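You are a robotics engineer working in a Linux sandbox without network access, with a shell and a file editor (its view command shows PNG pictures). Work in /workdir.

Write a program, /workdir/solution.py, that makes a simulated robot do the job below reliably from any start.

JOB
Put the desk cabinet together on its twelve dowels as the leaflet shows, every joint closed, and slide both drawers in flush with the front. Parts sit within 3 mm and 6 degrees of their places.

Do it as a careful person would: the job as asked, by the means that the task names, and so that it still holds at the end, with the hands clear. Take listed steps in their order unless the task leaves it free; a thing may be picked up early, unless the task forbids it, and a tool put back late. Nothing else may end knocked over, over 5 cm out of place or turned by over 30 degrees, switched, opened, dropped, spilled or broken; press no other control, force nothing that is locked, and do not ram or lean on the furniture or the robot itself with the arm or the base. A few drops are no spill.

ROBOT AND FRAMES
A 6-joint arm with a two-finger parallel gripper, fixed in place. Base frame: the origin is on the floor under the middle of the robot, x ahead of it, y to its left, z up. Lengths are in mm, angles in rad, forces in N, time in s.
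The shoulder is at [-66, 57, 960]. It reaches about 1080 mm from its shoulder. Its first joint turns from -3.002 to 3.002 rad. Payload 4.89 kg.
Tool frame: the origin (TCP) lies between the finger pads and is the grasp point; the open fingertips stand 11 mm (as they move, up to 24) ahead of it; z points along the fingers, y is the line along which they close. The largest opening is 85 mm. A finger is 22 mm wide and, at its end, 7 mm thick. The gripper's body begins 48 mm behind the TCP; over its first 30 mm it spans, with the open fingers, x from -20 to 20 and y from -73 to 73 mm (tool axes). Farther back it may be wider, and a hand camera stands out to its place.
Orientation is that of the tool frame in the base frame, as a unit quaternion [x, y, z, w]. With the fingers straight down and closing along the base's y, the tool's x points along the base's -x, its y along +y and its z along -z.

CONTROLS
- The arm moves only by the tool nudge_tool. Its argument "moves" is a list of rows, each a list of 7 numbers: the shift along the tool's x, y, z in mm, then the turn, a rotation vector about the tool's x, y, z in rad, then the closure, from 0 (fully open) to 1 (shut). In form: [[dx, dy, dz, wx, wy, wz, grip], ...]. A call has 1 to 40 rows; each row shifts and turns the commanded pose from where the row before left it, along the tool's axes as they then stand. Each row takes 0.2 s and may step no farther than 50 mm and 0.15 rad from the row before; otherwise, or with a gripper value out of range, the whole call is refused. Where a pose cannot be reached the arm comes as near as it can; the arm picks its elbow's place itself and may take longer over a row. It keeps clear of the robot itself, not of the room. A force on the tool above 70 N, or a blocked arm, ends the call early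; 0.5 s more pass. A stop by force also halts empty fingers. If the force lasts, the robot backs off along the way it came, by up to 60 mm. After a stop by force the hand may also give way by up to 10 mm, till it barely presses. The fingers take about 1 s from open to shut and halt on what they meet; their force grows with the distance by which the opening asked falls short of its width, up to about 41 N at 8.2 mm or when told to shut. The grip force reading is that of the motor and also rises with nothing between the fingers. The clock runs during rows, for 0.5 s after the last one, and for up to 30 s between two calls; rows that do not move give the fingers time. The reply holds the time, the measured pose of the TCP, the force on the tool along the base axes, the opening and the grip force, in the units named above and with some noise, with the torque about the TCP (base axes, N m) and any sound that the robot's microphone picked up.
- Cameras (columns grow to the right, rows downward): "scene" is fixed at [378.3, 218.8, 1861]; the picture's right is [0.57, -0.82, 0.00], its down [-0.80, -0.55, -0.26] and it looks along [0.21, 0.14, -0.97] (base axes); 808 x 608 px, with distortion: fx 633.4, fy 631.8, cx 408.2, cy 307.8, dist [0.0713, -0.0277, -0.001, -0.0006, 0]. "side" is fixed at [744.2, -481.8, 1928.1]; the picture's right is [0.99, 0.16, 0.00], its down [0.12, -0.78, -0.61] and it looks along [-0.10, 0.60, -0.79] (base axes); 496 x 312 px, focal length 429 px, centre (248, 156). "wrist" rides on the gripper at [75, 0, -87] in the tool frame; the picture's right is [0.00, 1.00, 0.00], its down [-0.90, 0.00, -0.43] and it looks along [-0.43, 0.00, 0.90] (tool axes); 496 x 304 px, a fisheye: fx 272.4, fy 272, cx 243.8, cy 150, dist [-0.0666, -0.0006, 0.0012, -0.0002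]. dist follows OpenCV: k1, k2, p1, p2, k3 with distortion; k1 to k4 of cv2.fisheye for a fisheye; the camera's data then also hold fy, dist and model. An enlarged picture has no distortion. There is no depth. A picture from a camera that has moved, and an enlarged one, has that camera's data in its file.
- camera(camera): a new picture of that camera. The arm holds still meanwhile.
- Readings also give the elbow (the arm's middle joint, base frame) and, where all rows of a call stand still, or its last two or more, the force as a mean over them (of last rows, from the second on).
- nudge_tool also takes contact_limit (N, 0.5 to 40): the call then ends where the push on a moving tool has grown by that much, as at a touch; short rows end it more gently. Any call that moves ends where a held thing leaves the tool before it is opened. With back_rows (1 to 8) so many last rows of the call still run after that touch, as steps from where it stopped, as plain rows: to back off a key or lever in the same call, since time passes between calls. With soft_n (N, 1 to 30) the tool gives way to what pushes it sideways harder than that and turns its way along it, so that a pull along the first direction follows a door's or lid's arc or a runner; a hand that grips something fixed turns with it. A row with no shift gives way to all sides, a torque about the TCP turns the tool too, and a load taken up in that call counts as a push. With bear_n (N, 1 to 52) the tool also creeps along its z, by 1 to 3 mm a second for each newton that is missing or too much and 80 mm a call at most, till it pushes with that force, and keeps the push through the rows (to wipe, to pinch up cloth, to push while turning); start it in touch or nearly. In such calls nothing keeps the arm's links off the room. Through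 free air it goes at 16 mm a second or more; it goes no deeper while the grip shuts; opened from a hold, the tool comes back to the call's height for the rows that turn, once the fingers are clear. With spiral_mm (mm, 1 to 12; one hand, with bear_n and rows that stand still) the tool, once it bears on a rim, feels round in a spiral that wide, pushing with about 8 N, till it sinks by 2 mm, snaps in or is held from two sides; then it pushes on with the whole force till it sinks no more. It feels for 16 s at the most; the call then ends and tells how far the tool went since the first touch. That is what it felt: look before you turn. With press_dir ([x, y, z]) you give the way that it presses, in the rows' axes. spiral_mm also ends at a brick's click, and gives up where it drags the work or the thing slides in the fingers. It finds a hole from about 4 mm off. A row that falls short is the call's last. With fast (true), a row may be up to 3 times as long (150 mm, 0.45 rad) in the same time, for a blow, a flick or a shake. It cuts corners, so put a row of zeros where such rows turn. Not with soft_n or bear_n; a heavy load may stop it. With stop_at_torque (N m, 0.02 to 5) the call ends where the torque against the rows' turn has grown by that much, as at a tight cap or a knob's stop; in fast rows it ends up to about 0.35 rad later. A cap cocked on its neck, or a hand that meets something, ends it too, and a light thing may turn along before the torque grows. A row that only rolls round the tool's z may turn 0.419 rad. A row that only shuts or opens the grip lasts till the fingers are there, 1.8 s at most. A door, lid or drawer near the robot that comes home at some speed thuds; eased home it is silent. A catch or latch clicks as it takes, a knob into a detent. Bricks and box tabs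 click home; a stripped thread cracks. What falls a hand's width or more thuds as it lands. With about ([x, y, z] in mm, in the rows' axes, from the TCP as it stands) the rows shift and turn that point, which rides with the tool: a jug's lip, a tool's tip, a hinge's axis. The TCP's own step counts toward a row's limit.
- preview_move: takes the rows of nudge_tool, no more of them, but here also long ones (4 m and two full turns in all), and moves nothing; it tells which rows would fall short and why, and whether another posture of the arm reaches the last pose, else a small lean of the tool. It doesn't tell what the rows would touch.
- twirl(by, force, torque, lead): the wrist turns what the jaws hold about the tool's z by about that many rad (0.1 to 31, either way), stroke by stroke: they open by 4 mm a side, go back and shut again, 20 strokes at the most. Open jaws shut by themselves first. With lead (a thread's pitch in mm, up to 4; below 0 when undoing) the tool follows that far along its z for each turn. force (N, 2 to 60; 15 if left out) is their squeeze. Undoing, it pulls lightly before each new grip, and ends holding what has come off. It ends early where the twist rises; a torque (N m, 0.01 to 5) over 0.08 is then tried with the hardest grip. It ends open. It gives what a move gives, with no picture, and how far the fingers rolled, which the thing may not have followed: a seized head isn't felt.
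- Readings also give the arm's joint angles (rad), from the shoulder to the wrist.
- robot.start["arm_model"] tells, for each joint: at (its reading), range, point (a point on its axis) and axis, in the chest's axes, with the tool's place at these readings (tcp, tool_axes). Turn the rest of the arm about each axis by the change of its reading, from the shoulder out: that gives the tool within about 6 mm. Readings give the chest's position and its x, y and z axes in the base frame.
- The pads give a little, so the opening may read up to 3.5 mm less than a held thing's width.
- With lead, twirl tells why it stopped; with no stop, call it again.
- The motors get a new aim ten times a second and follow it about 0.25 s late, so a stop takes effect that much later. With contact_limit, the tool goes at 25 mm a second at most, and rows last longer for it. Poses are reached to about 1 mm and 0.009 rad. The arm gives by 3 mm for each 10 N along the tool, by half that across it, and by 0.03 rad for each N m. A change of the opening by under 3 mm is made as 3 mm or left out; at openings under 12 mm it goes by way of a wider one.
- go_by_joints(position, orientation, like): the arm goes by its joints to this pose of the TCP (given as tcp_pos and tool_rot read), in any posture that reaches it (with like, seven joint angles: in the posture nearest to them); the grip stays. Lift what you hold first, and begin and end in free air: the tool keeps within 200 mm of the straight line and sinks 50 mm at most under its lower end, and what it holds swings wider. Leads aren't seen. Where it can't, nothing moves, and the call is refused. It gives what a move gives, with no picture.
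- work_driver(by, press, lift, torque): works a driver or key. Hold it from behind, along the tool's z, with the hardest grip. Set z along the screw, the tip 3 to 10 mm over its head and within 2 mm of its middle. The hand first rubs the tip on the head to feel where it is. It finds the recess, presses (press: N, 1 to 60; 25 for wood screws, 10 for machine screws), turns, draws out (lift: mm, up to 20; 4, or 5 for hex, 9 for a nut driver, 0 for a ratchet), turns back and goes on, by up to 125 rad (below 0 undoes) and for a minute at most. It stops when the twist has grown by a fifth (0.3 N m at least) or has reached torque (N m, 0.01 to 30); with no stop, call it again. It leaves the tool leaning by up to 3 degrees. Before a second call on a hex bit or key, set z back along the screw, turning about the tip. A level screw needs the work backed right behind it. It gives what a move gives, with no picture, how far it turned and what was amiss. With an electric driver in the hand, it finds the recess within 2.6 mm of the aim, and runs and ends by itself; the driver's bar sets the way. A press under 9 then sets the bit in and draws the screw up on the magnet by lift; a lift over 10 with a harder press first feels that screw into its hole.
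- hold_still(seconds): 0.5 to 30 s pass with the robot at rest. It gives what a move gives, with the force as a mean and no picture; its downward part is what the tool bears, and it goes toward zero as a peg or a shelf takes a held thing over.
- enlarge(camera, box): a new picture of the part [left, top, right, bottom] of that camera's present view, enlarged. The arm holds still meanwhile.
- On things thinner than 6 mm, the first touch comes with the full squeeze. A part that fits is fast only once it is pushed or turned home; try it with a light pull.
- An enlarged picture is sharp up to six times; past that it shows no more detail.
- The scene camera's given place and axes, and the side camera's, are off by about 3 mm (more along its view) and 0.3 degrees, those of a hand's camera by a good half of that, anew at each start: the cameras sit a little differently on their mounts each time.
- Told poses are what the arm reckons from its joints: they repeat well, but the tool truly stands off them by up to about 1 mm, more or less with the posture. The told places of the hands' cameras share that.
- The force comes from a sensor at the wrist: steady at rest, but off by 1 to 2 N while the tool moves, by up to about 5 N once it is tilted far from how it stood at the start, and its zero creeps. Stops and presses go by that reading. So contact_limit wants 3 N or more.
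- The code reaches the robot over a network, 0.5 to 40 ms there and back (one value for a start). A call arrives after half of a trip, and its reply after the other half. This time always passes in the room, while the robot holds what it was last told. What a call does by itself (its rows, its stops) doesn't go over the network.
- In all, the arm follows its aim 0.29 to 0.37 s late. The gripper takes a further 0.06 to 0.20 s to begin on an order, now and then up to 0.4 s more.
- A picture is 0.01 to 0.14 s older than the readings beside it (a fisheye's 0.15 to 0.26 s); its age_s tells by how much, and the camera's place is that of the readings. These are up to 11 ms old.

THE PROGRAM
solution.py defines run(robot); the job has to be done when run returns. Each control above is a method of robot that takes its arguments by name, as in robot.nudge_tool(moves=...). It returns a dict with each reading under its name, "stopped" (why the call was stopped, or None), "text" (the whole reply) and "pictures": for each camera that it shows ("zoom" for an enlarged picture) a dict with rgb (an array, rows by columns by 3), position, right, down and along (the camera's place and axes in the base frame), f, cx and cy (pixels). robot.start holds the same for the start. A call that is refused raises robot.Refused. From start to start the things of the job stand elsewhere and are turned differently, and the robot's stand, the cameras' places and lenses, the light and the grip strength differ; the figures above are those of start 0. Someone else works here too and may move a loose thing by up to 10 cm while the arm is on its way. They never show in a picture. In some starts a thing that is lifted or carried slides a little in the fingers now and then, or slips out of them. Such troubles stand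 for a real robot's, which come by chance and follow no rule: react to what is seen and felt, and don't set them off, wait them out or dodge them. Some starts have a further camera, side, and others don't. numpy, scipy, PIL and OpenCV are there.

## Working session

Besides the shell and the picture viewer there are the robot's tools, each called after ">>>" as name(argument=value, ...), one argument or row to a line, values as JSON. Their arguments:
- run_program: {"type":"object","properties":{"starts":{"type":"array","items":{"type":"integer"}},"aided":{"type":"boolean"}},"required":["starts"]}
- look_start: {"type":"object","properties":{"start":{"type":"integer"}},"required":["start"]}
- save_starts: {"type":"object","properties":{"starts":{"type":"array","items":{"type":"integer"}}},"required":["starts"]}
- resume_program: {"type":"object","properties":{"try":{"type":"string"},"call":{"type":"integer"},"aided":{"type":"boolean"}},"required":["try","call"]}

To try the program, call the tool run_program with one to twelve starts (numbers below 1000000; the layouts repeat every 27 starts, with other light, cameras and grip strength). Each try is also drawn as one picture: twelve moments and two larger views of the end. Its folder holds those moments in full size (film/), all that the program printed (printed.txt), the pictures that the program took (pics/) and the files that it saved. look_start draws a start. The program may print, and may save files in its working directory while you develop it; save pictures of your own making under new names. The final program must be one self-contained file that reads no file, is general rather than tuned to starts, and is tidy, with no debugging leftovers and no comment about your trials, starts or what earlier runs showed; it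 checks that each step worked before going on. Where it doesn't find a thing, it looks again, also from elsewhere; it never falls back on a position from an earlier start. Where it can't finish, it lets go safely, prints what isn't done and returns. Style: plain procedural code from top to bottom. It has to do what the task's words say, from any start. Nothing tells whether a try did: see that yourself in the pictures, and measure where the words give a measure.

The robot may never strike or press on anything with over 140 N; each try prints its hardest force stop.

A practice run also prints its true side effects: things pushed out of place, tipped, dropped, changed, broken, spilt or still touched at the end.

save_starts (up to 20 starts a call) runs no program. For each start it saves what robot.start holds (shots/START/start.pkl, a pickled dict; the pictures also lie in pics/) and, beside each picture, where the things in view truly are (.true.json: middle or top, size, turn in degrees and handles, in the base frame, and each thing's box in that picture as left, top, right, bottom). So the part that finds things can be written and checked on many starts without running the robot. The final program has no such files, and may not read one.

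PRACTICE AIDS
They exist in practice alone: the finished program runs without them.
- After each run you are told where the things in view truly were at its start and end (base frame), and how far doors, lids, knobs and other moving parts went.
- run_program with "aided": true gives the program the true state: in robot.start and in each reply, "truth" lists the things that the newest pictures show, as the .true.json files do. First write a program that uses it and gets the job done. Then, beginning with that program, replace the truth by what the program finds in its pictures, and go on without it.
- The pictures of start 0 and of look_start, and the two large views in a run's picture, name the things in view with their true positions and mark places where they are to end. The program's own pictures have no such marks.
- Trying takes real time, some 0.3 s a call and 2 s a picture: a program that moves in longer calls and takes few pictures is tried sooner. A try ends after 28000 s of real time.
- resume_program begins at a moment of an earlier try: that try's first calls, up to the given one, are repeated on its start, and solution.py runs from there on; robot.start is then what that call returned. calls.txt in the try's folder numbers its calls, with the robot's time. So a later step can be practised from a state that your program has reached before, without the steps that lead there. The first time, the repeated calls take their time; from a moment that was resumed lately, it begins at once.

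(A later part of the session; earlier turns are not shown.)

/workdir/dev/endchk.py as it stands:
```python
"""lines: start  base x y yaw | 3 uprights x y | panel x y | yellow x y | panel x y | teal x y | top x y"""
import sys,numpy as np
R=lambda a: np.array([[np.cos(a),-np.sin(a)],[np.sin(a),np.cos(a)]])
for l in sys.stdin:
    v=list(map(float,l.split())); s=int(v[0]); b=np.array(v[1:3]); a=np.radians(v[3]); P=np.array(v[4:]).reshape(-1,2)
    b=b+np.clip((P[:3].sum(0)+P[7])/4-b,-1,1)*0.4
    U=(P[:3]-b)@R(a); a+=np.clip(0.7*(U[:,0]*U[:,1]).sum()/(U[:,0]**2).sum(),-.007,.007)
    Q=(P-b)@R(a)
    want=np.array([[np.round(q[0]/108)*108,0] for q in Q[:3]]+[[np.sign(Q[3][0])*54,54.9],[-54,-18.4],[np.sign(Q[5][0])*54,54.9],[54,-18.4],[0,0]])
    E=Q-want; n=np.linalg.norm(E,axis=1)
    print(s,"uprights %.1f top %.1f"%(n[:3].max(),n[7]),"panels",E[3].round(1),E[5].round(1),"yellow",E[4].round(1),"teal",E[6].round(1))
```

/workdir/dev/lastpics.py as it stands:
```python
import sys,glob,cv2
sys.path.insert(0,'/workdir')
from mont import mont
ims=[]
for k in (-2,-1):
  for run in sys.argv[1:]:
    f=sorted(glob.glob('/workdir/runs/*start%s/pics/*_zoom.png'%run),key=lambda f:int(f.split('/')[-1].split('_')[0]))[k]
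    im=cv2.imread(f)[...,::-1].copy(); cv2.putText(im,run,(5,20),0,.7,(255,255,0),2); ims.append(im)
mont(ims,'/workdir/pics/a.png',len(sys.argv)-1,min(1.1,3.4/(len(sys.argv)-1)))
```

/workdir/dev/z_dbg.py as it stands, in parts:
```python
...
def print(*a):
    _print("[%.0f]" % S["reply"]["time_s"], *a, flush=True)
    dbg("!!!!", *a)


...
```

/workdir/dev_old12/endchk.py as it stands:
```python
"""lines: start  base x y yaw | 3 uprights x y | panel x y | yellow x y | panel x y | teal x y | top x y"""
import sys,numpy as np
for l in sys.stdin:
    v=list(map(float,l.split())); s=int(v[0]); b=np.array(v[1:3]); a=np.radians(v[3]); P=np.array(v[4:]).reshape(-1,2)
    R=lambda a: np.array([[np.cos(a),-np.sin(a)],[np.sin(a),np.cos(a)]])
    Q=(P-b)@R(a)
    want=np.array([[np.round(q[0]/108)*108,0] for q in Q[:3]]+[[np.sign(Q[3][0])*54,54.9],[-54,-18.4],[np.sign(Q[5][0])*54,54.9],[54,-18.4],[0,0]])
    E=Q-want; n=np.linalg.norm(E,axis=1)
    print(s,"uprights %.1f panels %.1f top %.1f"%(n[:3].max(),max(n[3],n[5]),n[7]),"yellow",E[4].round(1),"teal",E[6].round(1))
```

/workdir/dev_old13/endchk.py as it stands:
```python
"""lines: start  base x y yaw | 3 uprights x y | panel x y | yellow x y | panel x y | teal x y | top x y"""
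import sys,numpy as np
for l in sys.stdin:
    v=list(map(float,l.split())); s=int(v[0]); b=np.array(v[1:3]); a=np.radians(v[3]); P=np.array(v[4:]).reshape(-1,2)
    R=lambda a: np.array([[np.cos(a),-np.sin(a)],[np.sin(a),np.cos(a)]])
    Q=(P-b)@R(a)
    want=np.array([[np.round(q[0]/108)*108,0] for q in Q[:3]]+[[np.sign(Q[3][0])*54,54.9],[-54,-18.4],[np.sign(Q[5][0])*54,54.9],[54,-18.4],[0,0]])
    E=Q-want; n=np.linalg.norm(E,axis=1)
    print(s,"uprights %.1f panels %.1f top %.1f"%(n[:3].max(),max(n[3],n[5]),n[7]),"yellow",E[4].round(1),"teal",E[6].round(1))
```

View /workdir/pics/a.png

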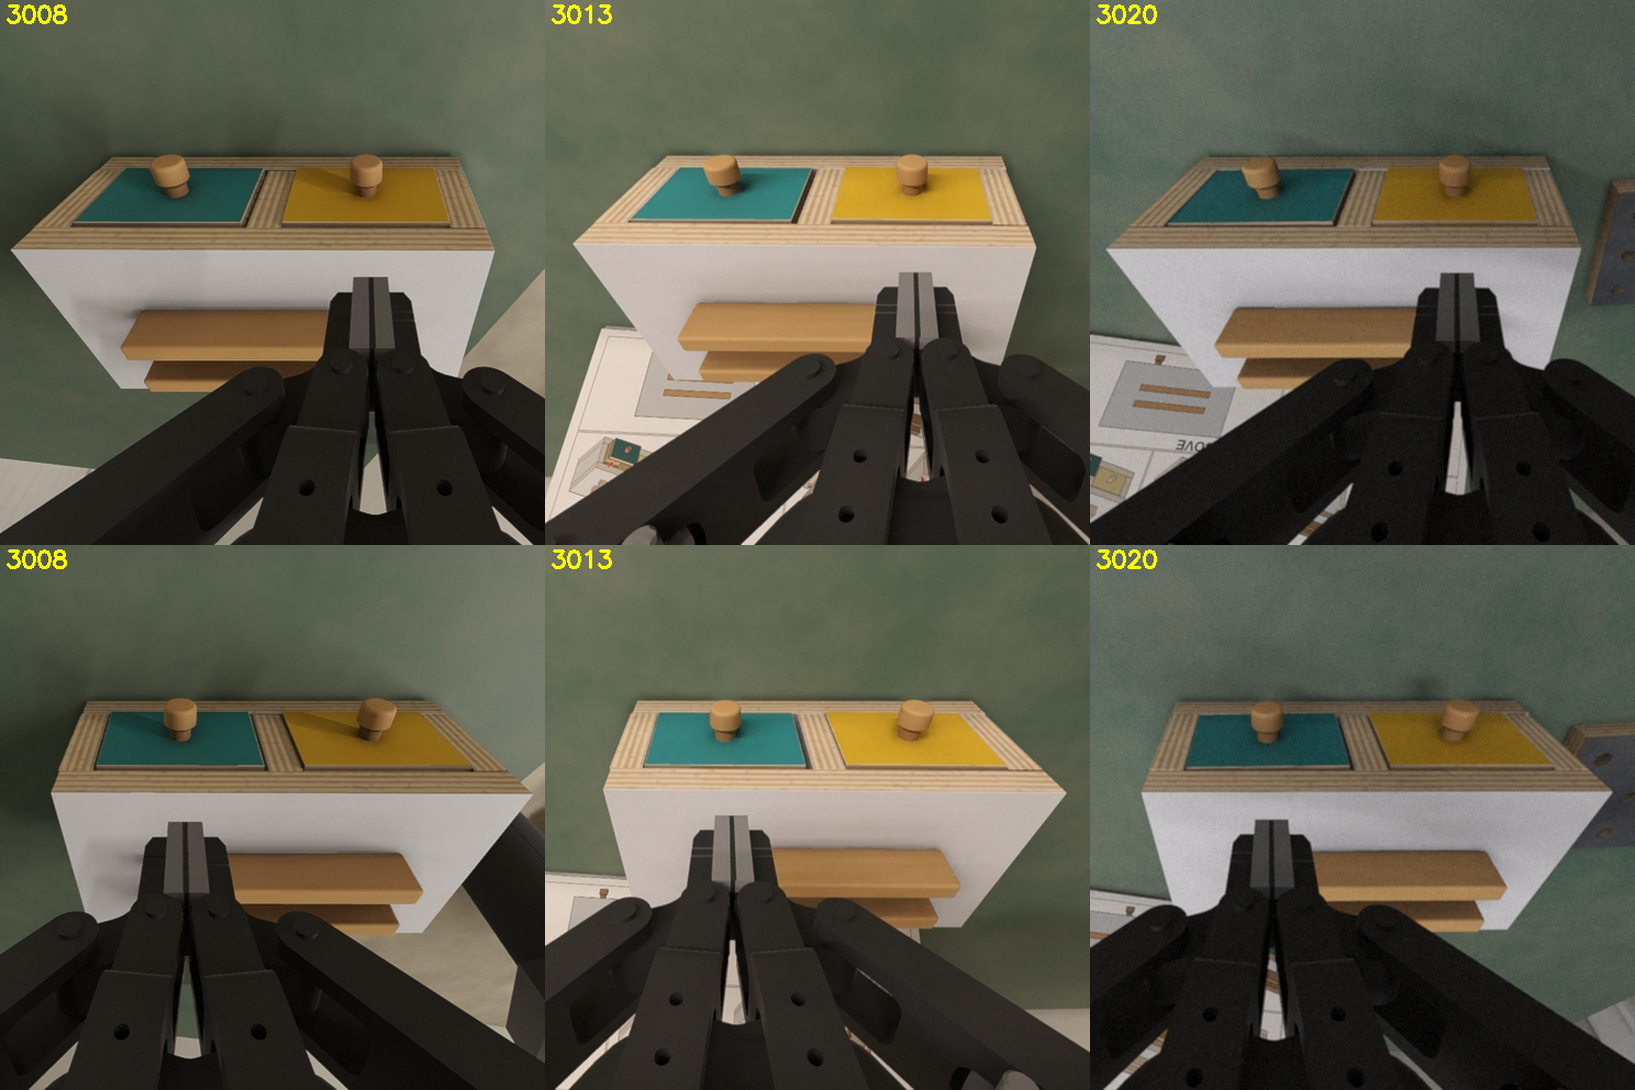

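>>> run_program(
  starts=[3018,3019,3021,3022,3023,48213,170954,333331,527806,690417,815222,964070],
)

```text
start 3018: the program ran to its end; ended at 1507 s after 795 calls; force stops 0; side effects: none; picture: runs/063_start3018/film.png
truly, at the start (base frame, mm): cabinet base middle [726.0, 447.0, 750.0], turned 128.0 degrees; beech dowel middle [397.0, 516.0, 762.0], turned -42.0 degrees; beech dowel middle [427.0, 489.0, 762.0], turned -42.0 degrees; beech dowel middle [456.0, 462.0, 762.0], turned -42.0 degrees; beech dowel middle [486.0, 435.0, 762.0], turned -42.0 degrees; beech dowel middle [424.0, 545.0, 762.0], turned -42.0 degrees; beech dowel middle [454.0, 518.0, 762.0], turned -42.0 degrees; beech dowel middle [483.0, 491.0, 762.0], turned -42.0 degrees; beech dowel middle [513.0, 464.0, 762.0], turned -42.0 degrees; beech dowel middle [451.0, 575.0, 762.0], turned -42.0 degrees; beech dowel middle [481.0, 548.0, 762.0], turned -42.0 degrees; beech dowel middle [510.0, 521.0, 762.0], turned -42.0 degrees; beech dowel middle [540.0, 494.0, 762.0], turned -42.0 degrees; cabinet upright middle [764.0, 229.0, 770.0], turned 112.0 degrees; cabinet upright middle [621.0, 340.0, 770.0], turned 27.0 degrees; cabinet upright middle [842.0, 206.0, 770.0], turned -55.0 degrees
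truly, at the end (base frame, mm): cabinet base middle [638.0, 355.0, 750.0], turned 128.0 degrees; cabinet upright middle [705.0, 270.0, 791.0], turned 128.0 degrees; cabinet upright middle [638.0, 354.0, 791.0], turned -52.0 degrees; cabinet upright middle [572.0, 440.0, 791.0], turned -52.0 degrees; thin back panel middle [631.0, 280.0, 786.0], turned -52.0 degrees; yellow drawer middle [687.0, 324.0, 790.0], turned 128.0 degrees; thin back panel middle [562.0, 364.0, 786.0], turned 128.0 degrees; teal drawer middle [621.0, 409.0, 790.0], turned 128.0 degrees; cabinet top middle [638.0, 354.0, 843.0], turned 128.0 degrees
lower dowel: the dowel 11 slipped in the fingers
back panel: the back panel 2 slipped in the fingers
drawer: the yellow drawer does not stay flush
The cabinet is together and both drawers are in.

start 3019: the program ran to its end; ended at 1163 s after 639 calls; force stops 0; side effects: none; picture: runs/063_start3019/film.png
truly, at the start (base frame, mm): cabinet base middle [652.0, 384.0, 750.0], turned -45.0 degrees; beech dowel middle [378.0, 537.0, 762.0], turned -18.0 degrees; beech dowel middle [416.0, 524.0, 762.0], turned -18.0 degrees; beech dowel middle [454.0, 512.0, 762.0], turned -18.0 degrees; beech dowel middle [492.0, 499.0, 762.0], turned -18.0 degrees; beech dowel middle [391.0, 575.0, 762.0], turned -18.0 degrees; beech dowel middle [429.0, 562.0, 762.0], turned -18.0 degrees; beech dowel middle [466.0, 550.0, 762.0], turned -18.0 degrees; beech dowel middle [504.0, 537.0, 762.0], turned -18.0 degrees; beech dowel middle [403.0, 613.0, 762.0], turned -18.0 degrees; beech dowel middle [441.0, 600.0, 762.0], turned -18.0 degrees; beech dowel middle [479.0, 588.0, 762.0], turned -18.0 degrees; beech dowel middle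 [517.0, 575.0, 762.0], turned -18.0 degrees; cabinet upright middle [788.0, 476.0, 770.0], turned -72.0 degrees; cabinet upright middle [777.0, 193.0, 770.0], turned 37.0 degrees; cabinet upright middle [641.0, 245.0, 770.0], turned 56.0 degrees
truly, at the end (base frame, mm): cabinet base middle [650.0, 381.0, 750.0], turned -45.0 degrees; cabinet upright middle [726.0, 304.0, 791.0], turned -45.0 degrees; cabinet upright middle [574.0, 458.0, 791.0], turned 135.0 degrees; cabinet upright middle [650.0, 381.0, 791.0], turned 135.0 degrees; thin back panel middle [653.0, 460.0, 786.0], turned -45.0 degrees; yellow drawer middle [599.0, 406.0, 790.0], turned -45.0 degrees; thin back panel middle [727.0, 381.0, 786.0], turned -45.0 degrees; teal drawer middle [675.0, 329.0, 790.0], turned -46.0 degrees; cabinet top middle [650.0, 381.0, 843.0], turned -46.0 degrees
lower dowel: the dowel 11 slipped in the fingers
lower dowel: the dowel 9 slipped in the fingers
The cabinet is together and both drawers are in.

start 3021: the program ran to its end; ended at 1398 s after 754 calls; force stops 0; side effects: none; picture: runs/063_start3021/film.png
truly, at the start (base frame, mm): cabinet base middle [706.0, 448.0, 750.0], turned 11.0 degrees; beech dowel middle [416.0, 662.0, 762.0], turned -65.0 degrees; beech dowel middle [433.0, 626.0, 762.0], turned -65.0 degrees; beech dowel middle [449.0, 589.0, 762.0], turned -65.0 degrees; beech dowel middle [466.0, 553.0, 762.0], turned -65.0 degrees; beech dowel middle [452.0, 679.0, 762.0], turned -65.0 degrees; beech dowel middle [469.0, 642.0, 762.0], turned -65.0 degrees; beech dowel middle [486.0, 606.0, 762.0], turned -65.0 degrees; beech dowel middle [502.0, 570.0, 762.0], turned -65.0 degrees; beech dowel middle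 [489.0, 695.0, 762.0], turned -65.0 degrees; beech dowel middle [505.0, 659.0, 762.0], turned -65.0 degrees; beech dowel middle [522.0, 623.0, 762.0], turned -65.0 degrees; beech dowel middle [539.0, 586.0, 762.0], turned -65.0 degrees; cabinet upright middle [797.0, 303.0, 770.0], turned -31.0 degrees; cabinet upright middle [817.0, 251.0, 770.0], turned -45.0 degrees; cabinet upright middle [863.0, 230.0, 770.0], turned 132.0 degrees
truly, at the end (base frame, mm): cabinet base middle [704.0, 447.0, 750.0], turned 11.0 degrees; beech dowel middle [803.0, 507.0, 764.0], turned -113.0 degrees; beech dowel middle [697.0, 487.0, 764.0], turned -79.0 degrees; beech dowel middle [590.0, 466.0, 764.0], turned -79.0 degrees; beech dowel middle [605.0, 387.0, 764.0], turned -79.0 degrees; beech dowel middle [697.0, 487.0, 817.0], turned -103.0 degrees; beech dowel middle [590.0, 466.0, 817.0], turned -78.0 degrees; beech dowel middle [818.0, 428.0, 764.0], turned -79.0 degrees; beech dowel middle [711.0, 408.0, 764.0], turned -69.0 degrees; beech dowel middle [803.0, 507.0, 817.0], turned -79.0 degrees; beech dowel middle [818.0, 428.0, 817.0], turned -79.0 degrees; beech dowel middle [711.0, 408.0, 817.0], turned -81.0 degrees; beech dowel middle [605.0, 387.0, 817.0], turned -79.0 degrees; cabinet upright middle [704.0, 447.0, 791.0], turned -170.0 degrees; cabinet upright middle [597.0, 427.0, 791.0], turned 11.0 degrees; cabinet upright middle [810.0, 468.0, 791.0], turned -169.0 degrees
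middle upright: the upright 2 slipped in the fingers
back panel: the back panel 2 slipped in the fingers
The cabinet is together and both drawers are in.

start 3022: the program ran to its end; ended at 1201 s after 638 calls; force stops 0; side effects: none; picture: runs/063_start3022/film.png
truly, at the start (base frame, mm): cabinet base middle [665.0, 351.0, 750.0], turned 120.0 degrees; beech dowel middle [365.0, 468.0, 762.0], turned -41.0 degrees; beech dowel middle [396.0, 442.0, 762.0], turned -41.0 degrees; beech dowel middle [426.0, 415.0, 762.0], turned -41.0 degrees; beech dowel middle [456.0, 389.0, 762.0], turned -41.0 degrees; beech dowel middle [392.0, 498.0, 762.0], turned -41.0 degrees; beech dowel middle [422.0, 472.0, 762.0], turned -41.0 degrees; beech dowel middle [452.0, 445.0, 762.0], turned -41.0 degrees; beech dowel middle [482.0, 419.0, 762.0], turned -41.0 degrees; beech dowel middle [418.0, 528.0, 762.0], turned -41.0 degrees; beech dowel middle [448.0, 502.0, 762.0], turned -41.0 degrees; beech dowel middle [478.0, 475.0, 762.0], turned -41.0 degrees; beech dowel middle [508.0, 449.0, 762.0], turned -41.0 degrees; cabinet upright middle [989.0, -41.0, 770.0], turned -37.0 degrees; cabinet upright middle [837.0, 165.0, 770.0], turned 41.0 degrees; cabinet upright middle [887.0, -84.0, 770.0], turned 45.0 degrees
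truly, at the end (base frame, mm): cabinet base middle [659.0, 348.0, 750.0], turned 120.0 degrees; cabinet upright middle [606.0, 441.0, 791.0], turned -60.0 degrees; cabinet upright middle [659.0, 347.0, 791.0], turned 119.0 degrees; cabinet upright middle [712.0, 253.0, 791.0], turned 120.0 degrees; thin back panel middle [636.0, 272.0, 786.0], turned -60.0 degrees; yellow drawer middle [703.0, 309.0, 790.0], turned 119.0 degrees; thin back panel middle [585.0, 367.0, 786.0], turned 120.0 degrees; teal drawer middle [649.0, 403.0, 790.0], turned 120.0 degrees; cabinet top middle [659.0, 347.0, 843.0], turned -60.0 degrees
The cabinet is together and both drawers are in.

start 3023: the program ran to its end; ended at 931 s after 515 calls; force stops 0; side effects: none; picture: runs/063_start3023/film.png
truly, at the start (base frame, mm): cabinet base middle [694.0, 452.0, 750.0], turned -50.0 degrees; beech dowel middle [340.0, 614.0, 762.0], turned -48.0 degrees; beech dowel middle [366.0, 584.0, 762.0], turned -48.0 degrees; beech dowel middle [393.0, 554.0, 762.0], turned -48.0 degrees; beech dowel middle [420.0, 524.0, 762.0], turned -48.0 degrees; beech dowel middle [370.0, 640.0, 762.0], turned -48.0 degrees; beech dowel middle [396.0, 610.0, 762.0], turned -48.0 degrees; beech dowel middle [423.0, 581.0, 762.0], turned -48.0 degrees; beech dowel middle [449.0, 551.0, 762.0], turned -48.0 degrees; beech dowel middle [399.0, 667.0, 762.0], turned -48.0 degrees; beech dowel middle [426.0, 637.0, 762.0], turned -48.0 degrees; beech dowel middle [453.0, 607.0, 762.0], turned -48.0 degrees; beech dowel middle [479.0, 577.0, 762.0], turned -48.0 degrees; cabinet upright middle [575.0, 361.0, 770.0], turned 9.0 degrees; cabinet upright middle [735.0, 262.0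, 770.0], turned 129.0 degrees; cabinet upright middle [956.0, 77.0, 770.0], turned -35.0 degrees
truly, at the end (base frame, mm): cabinet base middle [694.0, 452.0, 750.0], turned -50.0 degrees; beech dowel middle [733.0, 344.0, 764.0], turned -80.0 degrees; beech dowel middle [732.0, 344.0, 817.0], turned -84.0 degrees; cabinet upright middle [694.0, 453.0, 791.0], turned -50.0 degrees; cabinet upright middle [625.0, 535.0, 791.0], turned 130.0 degrees; cabinet upright middle [763.0, 369.0, 791.0], turned -50.0 degrees; thin back panel middle [701.0, 529.0, 786.0], turned -50.0 degrees; yellow drawer middle [644.0, 481.0, 790.0], turned -50.0 degrees; thin back panel middle [769.0, 445.0, 786.0], turned -50.0 degrees; teal drawer middle [714.0, 398.0, 790.0], turned -50.0 degrees; cabinet top middle [694.0, 452.0, 843.0], turned 130.0 degrees
The cabinet is together and both drawers are in.

start 48213: the program ran to its end; ended at 1323 s after 707 calls; force stops 0; side effects: none; picture: runs/063_start48213/film.png
truly, at the start (base frame, mm): cabinet base middle [835.0, 397.0, 750.0], turned 134.0 degrees; beech dowel middle [514.0, 395.0, 762.0], turned -33.0 degrees; beech dowel middle [548.0, 374.0, 762.0], turned -33.0 degrees; beech dowel middle [581.0, 352.0, 762.0], turned -33.0 degrees; beech dowel middle [615.0, 331.0, 762.0], turned -33.0 degrees; beech dowel middle [535.0, 429.0, 762.0], turned -33.0 degrees; beech dowel middle [569.0, 407.0, 762.0], turned -33.0 degrees; beech dowel middle [603.0, 386.0, 762.0], turned -33.0 degrees; beech dowel middle [637.0, 364.0, 762.0], turned -33.0 degrees; beech dowel middle [557.0, 463.0, 762.0], turned -33.0 degrees; beech dowel middle [591.0, 441.0, 762.0], turned -33.0 degrees; beech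 dowel middle [624.0, 420.0, 762.0], turned -33.0 degrees; beech dowel middle [658.0, 398.0, 762.0], turned -33.0 degrees; cabinet upright middle [802.0, 159.0, 770.0], turned 62.0 degrees; cabinet upright middle [714.0, 291.0, 770.0], turned 117.0 degrees; cabinet upright middle [991.0, -46.0, 770.0], turned 76.0 degrees
truly, at the end (base frame, mm): cabinet base middle [776.0, 275.0, 750.0], turned -171.0 degrees; cabinet upright middle [883.0, 293.0, 791.0], turned -171.0 degrees; cabinet upright middle [776.0, 275.0, 791.0], turned -171.0 degrees; cabinet upright middle [669.0, 258.0, 791.0], turned -171.0 degrees; thin back panel middle [839.0, 230.0, 786.0], turned 10.0 degrees; yellow drawer middle [826.0, 302.0, 790.0], turned -171.0 degrees; thin back panel middle [731.0, 212.0, 786.0], turned 10.0 degrees; teal drawer middle [720.0, 285.0, 790.0], turned -171.0 degrees; cabinet top middle [776.0, 276.0, 843.0], turned 9.0 degrees
upper dowel: the dowel 1 slipped in the fingers
drawer: the yellow drawer was not gripped, the fingers closed to 0.0 mm
The cabinet is together and both drawers are in.

start 170954: the program ran to its end; ended at 1308 s after 725 calls; force stops 0; side effects: none; picture: runs/063_start170954/film.png
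truly, at the start (base frame, mm): cabinet base middle [737.0, 540.0, 750.0], turned -162.0 degrees; beech dowel middle [415.0, 620.0, 762.0], turned -56.0 degrees; beech dowel middle [437.0, 586.0, 762.0], turned -56.0 degrees; beech dowel middle [460.0, 553.0, 762.0], turned -56.0 degrees; beech dowel middle [482.0, 520.0, 762.0], turned -56.0 degrees; beech dowel middle [448.0, 642.0, 762.0], turned -56.0 degrees; beech dowel middle [471.0, 609.0, 762.0], turned -56.0 degrees; beech dowel middle [493.0, 575.0, 762.0], turned -56.0 degrees; beech dowel middle [515.0, 542.0, 762.0], turned -56.0 degrees; beech dowel middle [482.0, 664.0, 762.0], turned -56.0 degrees; beech dowel middle [504.0, 631.0, 762.0], turned -56.0 degrees; beech dowel middle [526.0, 598.0, 762.0], turned -56.0 degrees; beech dowel middle [548.0, 564.0, 762.0], turned -56.0 degrees; cabinet upright middle [698.0, 334.0, 770.0], turned -123.0 degrees; cabinet upright middle [785.0, 255.0, 770.0], turned 147.0 degrees; cabinet upright middle [885.0, 255.0, 770.0], turned -31.0 degrees
truly, at the end (base frame, mm): cabinet base middle [662.0, 463.0, 750.0], turned -157.0 degrees; cabinet upright middle [663.0, 462.0, 791.0], turned 22.0 degrees; cabinet upright middle [762.0, 504.0, 791.0], turned -157.0 degrees; cabinet upright middle [562.0, 422.0, 791.0], turned 22.0 degrees; thin back panel middle [734.0, 433.0, 786.0], turned 23.0 degrees; yellow drawer middle [705.0, 501.0, 790.0], turned -158.0 degrees; thin back panel middle [633.0, 392.0, 786.0], turned 23.0 degrees; teal drawer middle [605.0, 460.0, 790.0], turned -158.0 degrees; cabinet top middle [663.0, 463.0, 843.0], turned -158.0 degrees
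The cabinet is together and both drawers are in.

start 333331: the program ran to its end; ended at 847 s after 486 calls; force stops 0; side effects: none; picture: runs/063_start333331/film.png
truly, at the start (base frame, mm): cabinet base middle [718.0, 448.0, 750.0], turned -49.0 degrees; beech dowel middle [349.0, 585.0, 762.0], turned -53.0 degrees; beech dowel middle [373.0, 553.0, 762.0], turned -53.0 degrees; beech dowel middle [397.0, 521.0, 762.0], turned -53.0 degrees; beech dowel middle [421.0, 490.0, 762.0], turned -53.0 degrees; beech dowel middle [381.0, 609.0, 762.0], turned -53.0 degrees; beech dowel middle [405.0, 578.0, 762.0], turned -53.0 degrees; beech dowel middle [429.0, 546.0, 762.0], turned -53.0 degrees; beech dowel middle [453.0, 514.0, 762.0], turned -53.0 degrees; beech dowel middle [413.0, 634.0, 762.0], turned -53.0 degrees; beech dowel middle [437.0, 602.0, 762.0], turned -53.0 degrees; beech dowel middle [461.0, 570.0, 762.0], turned -53.0 degrees; beech dowel middle [485.0, 538.0, 762.0], turned -53.0 degrees; cabinet upright middle [608.0, 341.0, 770.0], turned 83.0 degrees; cabinet upright middle [723.0, 180.0, 770.0], turned -158.0 degrees; cabinet upright middle [826.0, 124.0, 770.0], turned -44.0 degrees
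truly, at the end (base frame, mm): cabinet base middle [718.0, 448.0, 750.0], turned -49.0 degrees; cabinet upright middle [719.0, 449.0, 791.0], turned 131.0 degrees; cabinet upright middle [647.0, 529.0, 791.0], turned -49.0 degrees; cabinet upright middle [790.0, 367.0, 791.0], turned -48.0 degrees; thin back panel middle [724.0, 525.0, 786.0], turned -49.0 degrees; yellow drawer middle [668.0, 476.0, 790.0], turned -49.0 degrees; thin back panel middle [796.0, 445.0, 786.0], turned -49.0 degrees; teal drawer middle [740.0, 395.0, 790.0], turned -49.0 degrees; cabinet top middle [718.0, 448.0, 843.0], turned 132.0 degrees; dowel block middle [417.0, 562.0, 749.0], turned -53.0 degrees
The cabinet is together and both drawers are in.

start 527806: the program ran to its end; ended at 981 s after 532 calls; force stops 0; side effects: none; picture: runs/063_start527806/film.png
truly, at the start (base frame, mm): cabinet base middle [664.0, 486.0, 750.0], turned 156.0 degrees; beech dowel middle [308.0, 567.0, 762.0], turned -42.0 degrees; beech dowel middle [338.0, 540.0, 762.0], turned -42.0 degrees; beech dowel middle [367.0, 514.0, 762.0], turned -42.0 degrees; beech dowel middle [397.0, 487.0, 762.0], turned -42.0 degrees; beech dowel middle [335.0, 597.0, 762.0], turned -42.0 degrees; beech dowel middle [364.0, 570.0, 762.0], turned -42.0 degrees; beech dowel middle [394.0, 543.0, 762.0], turned -42.0 degrees; beech dowel middle [424.0, 516.0, 762.0], turned -42.0 degrees; beech dowel middle [362.0, 627.0, 762.0], turned -42.0 degrees; beech dowel middle [391.0, 600.0, 762.0], turned -42.0 degrees; beech dowel middle [421.0, 573.0, 762.0], turned -42.0 degrees; beech dowel middle [451.0, 546.0, 762.0], turned -42.0 degrees; cabinet upright middle [854.0, -10.0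, 770.0], turned 44.0 degrees; cabinet upright middle [756.0, 121.0, 770.0], turned -15.0 degrees; cabinet upright middle [523.0, 356.0, 770.0], turned -114.0 degrees
truly, at the end (base frame, mm): cabinet base middle [634.0, 427.0, 750.0], turned -177.0 degrees; beech dowel middle [637.0, 387.0, 764.0], turned -48.0 degrees; beech dowel middle [632.0, 467.0, 764.0], turned -53.0 degrees; beech dowel middle [745.0, 394.0, 764.0], turned -53.0 degrees; beech dowel middle [745.0, 394.0, 817.0], turned -123.0 degrees; beech dowel middle [740.0, 474.0, 817.0], turned -87.0 degrees; beech dowel middle [528.0, 382.0, 817.0], turned -121.0 degrees; beech dowel middle [524.0, 462.0, 817.0], turned -53.0 degrees; cabinet upright middle [526.0, 421.0, 791.0], turned -177.0 degrees; cabinet upright middle [742.0, 434.0, 791.0], turned 3.0 degrees; cabinet upright middle [635.0, 427.0, 791.0], turned 3.0 degrees; thin back panel middle [692.0, 373.0, 786.0], turned 3.0 degrees; yellow drawer middle [687.0, 448.0, 790.0], turned -177.0 degrees; thin back panel middle [583.0, 371.0, 786.0], turned 3.0 degrees; teal drawer middle [579.0, 442.0, 790.0], turned -177.0 degrees; cabinet top middle [634.0, 428.0, 843.0], turned -177.0 degrees
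The cabinet is together and both drawers are in.

start 690417: the program ran to its end; ended at 887 s after 515 calls; force stops 0; side effects: none; picture: runs/063_start690417/film.png
truly, at the start (base frame, mm): cabinet base middle [684.0, 550.0, 750.0], turned 41.0 degrees; beech dowel middle [372.0, 603.0, 762.0], turned -57.0 degrees; beech dowel middle [394.0, 570.0, 762.0], turned -57.0 degrees; beech dowel middle [416.0, 536.0, 762.0], turned -57.0 degrees; beech dowel middle [438.0, 503.0, 762.0], turned -57.0 degrees; beech dowel middle [405.0, 625.0, 762.0], turned -57.0 degrees; beech dowel middle [427.0, 592.0, 762.0], turned -57.0 degrees; beech dowel middle [449.0, 558.0, 762.0], turned -57.0 degrees; beech dowel middle [471.0, 525.0, 762.0], turned -57.0 degrees; beech dowel middle [439.0, 647.0, 762.0], turned -57.0 degrees; beech dowel middle [461.0, 614.0, 762.0], turned -57.0 degrees; beech dowel middle [483.0, 580.0, 762.0], turned -57.0 degrees; beech dowel middle [505.0, 547.0, 762.0], turned -57.0 degrees; cabinet upright middle [775.0, 267.0, 770.0], turned -30.0 degrees; cabinet upright middle [579.0, 408.0, 770.0], turned 61.0 degrees; cabinet upright middle [1025.0, 124.0, 770.0], turned 132.0 degrees
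truly, at the end (base frame, mm): cabinet base middle [642.0, 495.0, 750.0], turned 52.0 degrees; cabinet upright middle [575.0, 410.0, 791.0], turned -128.0 degrees; cabinet upright middle [641.0, 495.0, 791.0], turned 50.0 degrees; cabinet upright middle [708.0, 580.0, 791.0], turned 52.0 degrees; thin back panel middle [563.0, 487.0, 786.0], turned 52.0 degrees; yellow drawer middle [623.0, 440.0, 790.0], turned 51.0 degrees; thin back panel middle [632.0, 572.0, 786.0], turned 52.0 degrees; teal drawer middle [690.0, 525.0, 790.0], turned 52.0 degrees; cabinet top middle [641.0, 495.0, 843.0], turned -128.0 degrees
The cabinet is together and both drawers are in.

start 815222: the program ran to its end; ended at 884 s after 495 calls; force stops 0; side effects: none; picture: runs/063_start815222/film.png
truly, at the start (base frame, mm): cabinet base middle [641.0, 354.0, 750.0], turned 64.0 degrees; beech dowel middle [316.0, 454.0, 762.0], turned -31.0 degrees; beech dowel middle [351.0, 434.0, 762.0], turned -31.0 degrees; beech dowel middle [385.0, 414.0, 762.0], turned -31.0 degrees; beech dowel middle [419.0, 393.0, 762.0], turned -31.0 degrees; beech dowel middle [336.0, 489.0, 762.0], turned -31.0 degrees; beech dowel middle [371.0, 468.0, 762.0], turned -31.0 degrees; beech dowel middle [405.0, 448.0, 762.0], turned -31.0 degrees; beech dowel middle [440.0, 428.0, 762.0], turned -31.0 degrees; beech dowel middle [357.0, 523.0, 762.0], turned -31.0 degrees; beech dowel middle [391.0, 503.0, 762.0], turned -31.0 degrees; beech dowel middle [426.0, 482.0, 762.0], turned -31.0 degrees; beech dowel middle [460.0, 462.0, 762.0], turned -31.0 degrees; cabinet upright middle [704.0, 145.0, 770.0], turned 3.0 degrees; cabinet upright middle [761.0, 51.0, 770.0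], turned -45.0 degrees; cabinet upright middle [837.0, -81.0, 770.0], turned 74.0 degrees
truly, at the end (base frame, mm): cabinet base middle [641.0, 354.0, 750.0], turned 64.0 degrees; beech dowel middle [724.0, 434.0, 764.0], turned -58.0 degrees; beech dowel middle [675.0, 336.0, 817.0], turned -57.0 degrees; cabinet upright middle [640.0, 354.0, 791.0], turned -116.0 degrees; cabinet upright middle [593.0, 257.0, 791.0], turned -116.0 degrees; cabinet upright middle [687.0, 451.0, 791.0], turned 64.0 degrees; thin back panel middle [566.0, 330.0, 786.0], turned 64.0 degrees; yellow drawer middle [634.0, 297.0, 790.0], turned 64.0 degrees; thin back panel middle [615.0, 426.0, 786.0], turned 64.0 degrees; teal drawer middle [682.0, 395.0, 790.0], turned 65.0 degrees; cabinet top middle [640.0, 354.0, 843.0], turned -116.0 degrees; dowel block middle [388.0, 458.0, 749.0], turned -31.0 degrees
The cabinet is together and both drawers are in.

start 964070: the program ran to its end; ended at 1093 s after 607 calls; force stops 0; side effects: none; picture: runs/063_start964070/film.png
truly, at the start (base frame, mm): cabinet base middle [627.0, 264.0, 750.0], turned 38.0 degrees; beech dowel middle [355.0, 476.0, 762.0], turned -70.0 degrees; beech dowel middle [369.0, 438.0, 762.0], turned -70.0 degrees; beech dowel middle [383.0, 401.0, 762.0], turned -70.0 degrees; beech dowel middle [397.0, 363.0, 762.0], turned -70.0 degrees; beech dowel middle [393.0, 490.0, 762.0], turned -70.0 degrees; beech dowel middle [407.0, 452.0, 762.0], turned -70.0 degrees; beech dowel middle [421.0, 415.0, 762.0], turned -70.0 degrees; beech dowel middle [435.0, 377.0, 762.0], turned -70.0 degrees; beech dowel middle [430.0, 504.0, 762.0], turned -70.0 degrees; beech dowel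 middle [444.0, 466.0, 762.0], turned -70.0 degrees; beech dowel middle [458.0, 429.0, 762.0], turned -70.0 degrees; beech dowel middle [472.0, 391.0, 762.0], turned -70.0 degrees; cabinet upright middle [810.0, 361.0, 770.0], turned 21.0 degrees; cabinet upright middle [747.0, 141.0, 770.0], turned 48.0 degrees; cabinet upright middle [921.0, 101.0, 770.0], turned -42.0 degrees
truly, at the end (base frame, mm): cabinet base middle [628.0, 264.0, 750.0], turned 38.0 degrees; cabinet upright middle [542.0, 198.0, 791.0], turned -142.0 degrees; cabinet upright middle [627.0, 264.0, 791.0], turned 36.0 degrees; cabinet upright middle [713.0, 330.0, 791.0], turned -142.0 degrees; thin back panel middle [550.0, 276.0, 786.0], turned 38.0 degrees; yellow drawer middle [596.0, 215.0, 790.0], turned 37.0 degrees; thin back panel middle [638.0, 339.0, 786.0], turned 38.0 degrees; teal drawer middle [682.0, 281.0, 790.0], turned 38.0 degrees; cabinet top middle [627.0, 264.0, 843.0], turned -143.0 degrees
upper dowel: the dowel 7 slipped in the fingers
The cabinet is together and both drawers are in.
```

```bash
cd /workdir && cmp solution.py sol_061.py && echo same && python3 dev/endchk.py <<'E'
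3018 638 355 128 705 270 638 354 572 440 631 280 687 324 562 364 621 409 638 354
3019 650 381 -45 726 304 574 458 650 381 653 460 599 406 727 381 675 329 650 381
3022 659 348 120 606 441 659 347 712 253 636 272 703 309 585 367 649 403 659 347
3023 694 452 -50 694 453 625 535 763 369 701 529 644 481 769 445 714 398 694 452
48213 776 275 -171 883 293 776 275 669 258 839 230 826 302 731 212 720 285 776 276
170954 662 463 -157 663 462 762 504 562 422 734 433 705 501 633 392 605 460 663 463
333331 718 448 -49 719 449 647 529 790 367 724 525 668 476 796 445 740 395 718 448
527806 634 427 -177 526 421 742 434 635 427 692 373 687 448 583 371 579 442 634 428
690417 642 495 52 575 410 641 495 708 580 563 487 623 440 632 572 690 525 641 495
815222 641 354 64 640 354 593 257 687 451 566 330 634 297 615 426 682 395 640 354
964070 628 264 38 542 198 627 264 713 330 550 276 596 215 638 339 682 281 627 264
E
python3 dev/lastpics.py 3021 3018; wc -l solution.py; grep -n "open(\|np.load\|pickle\|truth\|imread\|imwrite" solution.py
```

```text
same
3018 uprights 0.8 top 0.8 panels [-0.5 -3.2] [ 0.1 -0.6] yellow [-0.4 -1.1] teal [-0.8 -1.5]
3019 uprights 0.3 top 0.0 panels [-0.   2.8] [ 0.2 -0.2] yellow [ 0.3 -0.2] teal [ 0.5 -0.4]
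3022 uprights 0.8 top 0.6 panels [-0.4  2.4] [-0.6 -0.1] yellow [-1.3 -0.8] teal [-0.9 -0.3]
3023 uprights 0.9 top 0.1 panels [-0.6 -0.3] [-0.5 -1.8] yellow [-0.2 -1.5] teal [ 0.4 -0.9]
48213 uprights 0.7 top 0.8 panels [-1.  -0.2] [0.5 0.3] yellow [ 0.4 -0.1] teal [-0.3 -0.2]
170954 uprights 1.2 top 0.8 panels [-0.8  0.3] [ 0.2 -0.7] yellow [-0.2 -0.3] teal [-0.1 -0.9]
333331 uprights 1.2 top 0.2 panels [0.1 0.2] [-0.3  1.5] yellow [-0.1 -0.9] teal [ 0.3 -0.3]
527806 uprights 0.9 top 0.8 panels [-0.7  2.6] [ 0.3 -1.7] yellow [-0.   0.7] teal [0.2 0.4]
690417 uprights 0.7 top 0.7 panels [-0.8  2.2] [0.7 0.2] yellow [-0.8 -0.8] teal [-0.6 -1.2]
815222 uprights 0.8 top 0.6 panels [-0.2  1.7] [-0.4 -0.4] yellow [-0.2 -0.6] teal [ 1.  -0.9]
964070 uprights 0.7 top 0.7 panels [-0.1  2.2] [ 0.1 -1.9] yellow [-1.1 -0.9] teal [-0.7 -1.4]
2385 solution.py
```

View /workdir/pics/a.png

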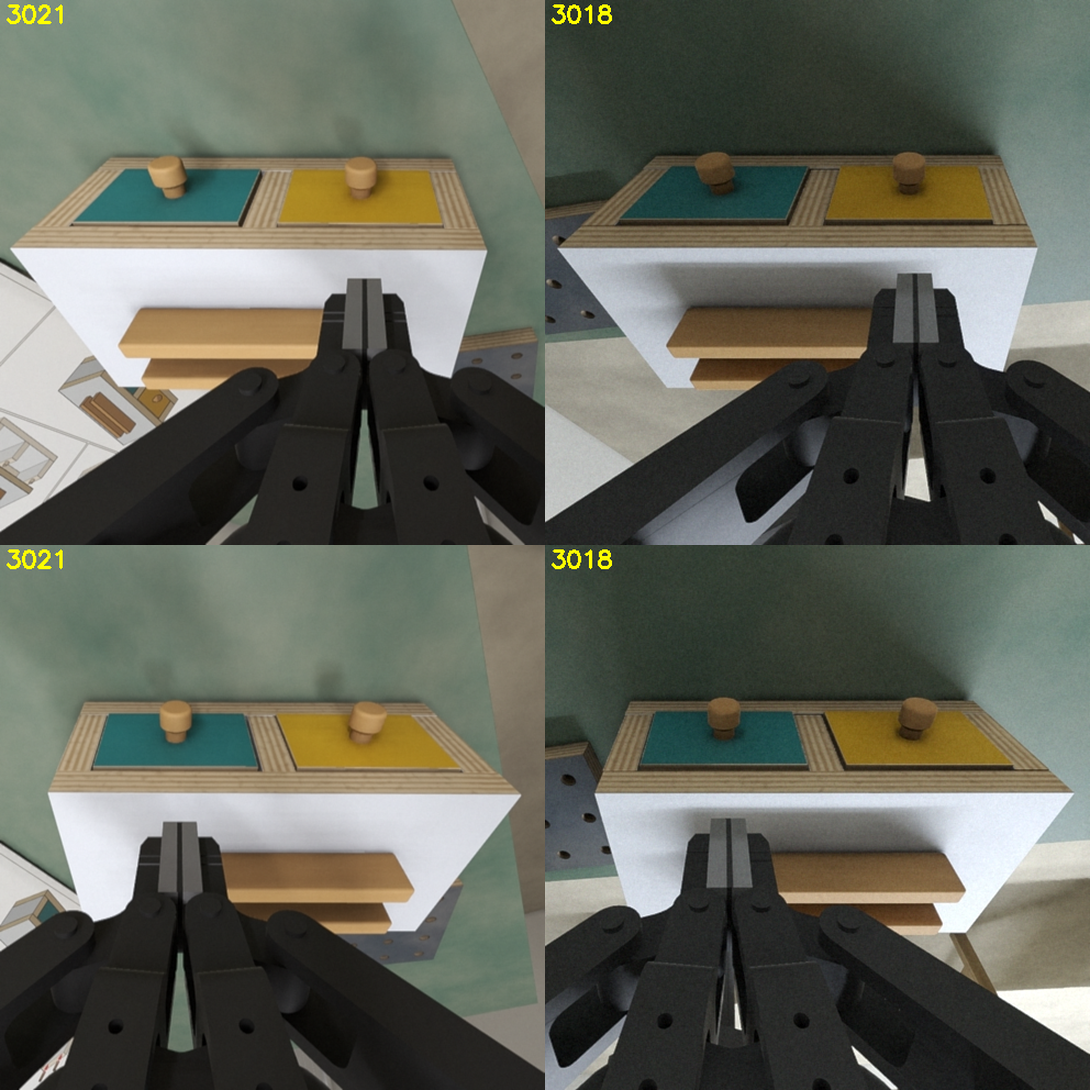

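```bash
cd /workdir && cat dev/endchk.py; cat dev/lastpics.py; ls; ls -dt tries/* 2>/dev/null | head -15
```

```text
"""lines: start  base x y yaw | 3 uprights x y | panel x y | yellow x y | panel x y | teal x y | top x y"""
import sys,numpy as np
R=lambda a: np.array([[np.cos(a),-np.sin(a)],[np.sin(a),np.cos(a)]])
for l in sys.stdin:
    v=list(map(float,l.split())); s=int(v[0]); b=np.array(v[1:3]); a=np.radians(v[3]); P=np.array(v[4:]).reshape(-1,2)
    b=b+np.clip((P[:3].sum(0)+P[7])/4-b,-1,1)*0.4
    U=(P[:3]-b)@R(a); a+=np.clip(0.7*(U[:,0]*U[:,1]).sum()/(U[:,0]**2).sum(),-.007,.007)
    Q=(P-b)@R(a)
    want=np.array([[np.round(q[0]/108)*108,0] for q in Q[:3]]+[[np.sign(Q[3][0])*54,54.9],[-54,-18.4],[np.sign(Q[5][0])*54,54.9],[54,-18.4],[0,0]])
    E=Q-want; n=np.linalg.norm(E,axis=1)
    print(s,"uprights %.1f top %.1f"%(n[:3].max(),n[7]),"panels",E[3].round(1),E[5].round(1),"yellow",E[4].round(1),"teal",E[6].round(1))
import sys,glob,cv2
sys.path.insert(0,'/workdir')
from mont import mont
ims=[]
for k in (-2,-1):
  for run in sys.argv[1:]:
    f=sorted(glob.glob('/workdir/runs/*start%s/pics/*_zoom.png'%run),key=lambda f:int(f.split('/')[-1].split('_')[0]))[k]
    im=cv2.imread(f)[...,::-1].copy(); cv2.putText(im,run,(5,20),0,.7,(255,255,0),2); ims.append(im)
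mont(ims,'/workdir/pics/a.png',len(sys.argv)-1,min(1.1,3.4/(len(sys.argv)-1)))
dev
dev_old1
dev_old10
dev_old11
dev_old12
dev_old13
dev_old2
dev_old3
dev_old4
dev_old5
dev_old6
dev_old7
dev_old8
dev_old9
mont.py
pics
runs
shots
show.py
sol_033.py
sol_041.py
sol_045.py
sol_048.py
sol_058.py
sol_061.py
solution.py
start0
```

```bash
cd /workdir && ls -d runs/*063* ; d=$(ls -d runs/*start3018); ls $d; tail -5 $d/calls.txt; tail -20 $d/printed.txt; f=$(ls shots/*/pics/*scene*.true.json | head -1); head -c 1500 $f; echo
```

```text
runs/063_start170954
runs/063_start3018
runs/063_start3019
runs/063_start3021
runs/063_start3022
runs/063_start3023
runs/063_start333331
runs/063_start48213
runs/063_start527806
runs/063_start690417
runs/063_start815222
runs/063_start964070
calls.txt
film
film.png
pics
printed.txt
solution.py
791 1493.4 s enlarge
792 1495.5 s nudge_tool
793 1495.6 s enlarge
794 1504.4 s nudge_tool
795 1507.4 s nudge_tool
lower dowel: the dowel 11 slipped in the fingers
back panel: the back panel 2 slipped in the fingers
drawer: the yellow drawer does not stay flush
The cabinet is together and both drawers are in.
{"time_s": 0.0, "things": [{"name": "cabinet base", "centre": [684.0, 550.0, 750.0], "size": [234.0, 130.0, 21.0], "yaw": 41.0, "tilt": 0, "foot_top_z": [740.0, 761.0], "box": [316, 165, 399, 293]}, {"name": "beech dowel", "centre": [372.0, 603.0, 762.0], "size": [10.0, 10.0, 32.0], "yaw": -57.0, "tilt": 0, "foot_top_z": [746.0, 778.0], "box": [222, 342, 231, 350]}, {"name": "beech dowel", "centre": [394.0, 570.0, 762.0], "size": [10.0, 10.0, 32.0], "yaw": -57.0, "tilt": 0, "foot_top_z": [746.0, 778.0], "box": [245, 343, 254, 350]}, {"name": "beech dowel", "centre": [416.0, 536.0, 762.0], "size": [10.0, 10.0, 32.0], "yaw": -57.0, "tilt": 0, "foot_top_z":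 [746.0, 778.0], "box": [268, 343, 277, 351]}, {"name": "beech dowel", "centre": [438.0, 503.0, 762.0], "size": [10.0, 10.0, 32.0], "yaw": -57.0, "tilt": 0, "foot_top_z": [746.0, 778.0], "box": [291, 344, 300, 352]}, {"name": "beech dowel", "centre": [405.0, 625.0, 762.0], "size": [10.0, 10.0, 32.0], "yaw": -57.0, "tilt": 0, "foot_top_z": [746.0, 778.0], "box": [224, 320, 233, 328]}, {"name": "beech dowel", "centre": [427.0, 592.0, 762.0], "size": [10.0, 10.0, 32.0], "yaw": -57.0, "tilt": 0, "foot_top_z": [746.0, 778.0], "box": [247, 321, 256, 329]}, {"name": "beech dowel", "centre": [449.0, 558.0, 762.0], "size": [10.0, 10.0, 32.0], "yaw": -57.0, "tilt": 0, "foot_top_z": [746.0, 778.0], "box": [270, 321, 279, 329]}, {"name": "beech dowel", "centre": [471.0, 525.0, 762.0], "size": [10.0, 10.0, 32.0], "yaw": -57.0, "tilt": 0, "
```

```bash
cd /workdir && cmp solution.py sol_061.py && cat > solution.py <<'E'
def run(robot):
    for cam in ("scene", "side", "wrist"):
        try:
            r = robot.camera(camera=cam)
        except robot.Refused:
            continue
        t = r.get("truth")
        if isinstance(t, dict):
            t = t.get("things", t)
        print("==", cam)
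        for x in t:
            print({k: v for k, v in x.items() if k != "box"} if isinstance(x, dict) else (x, t[x]))
E
```

```text
(no output)
```

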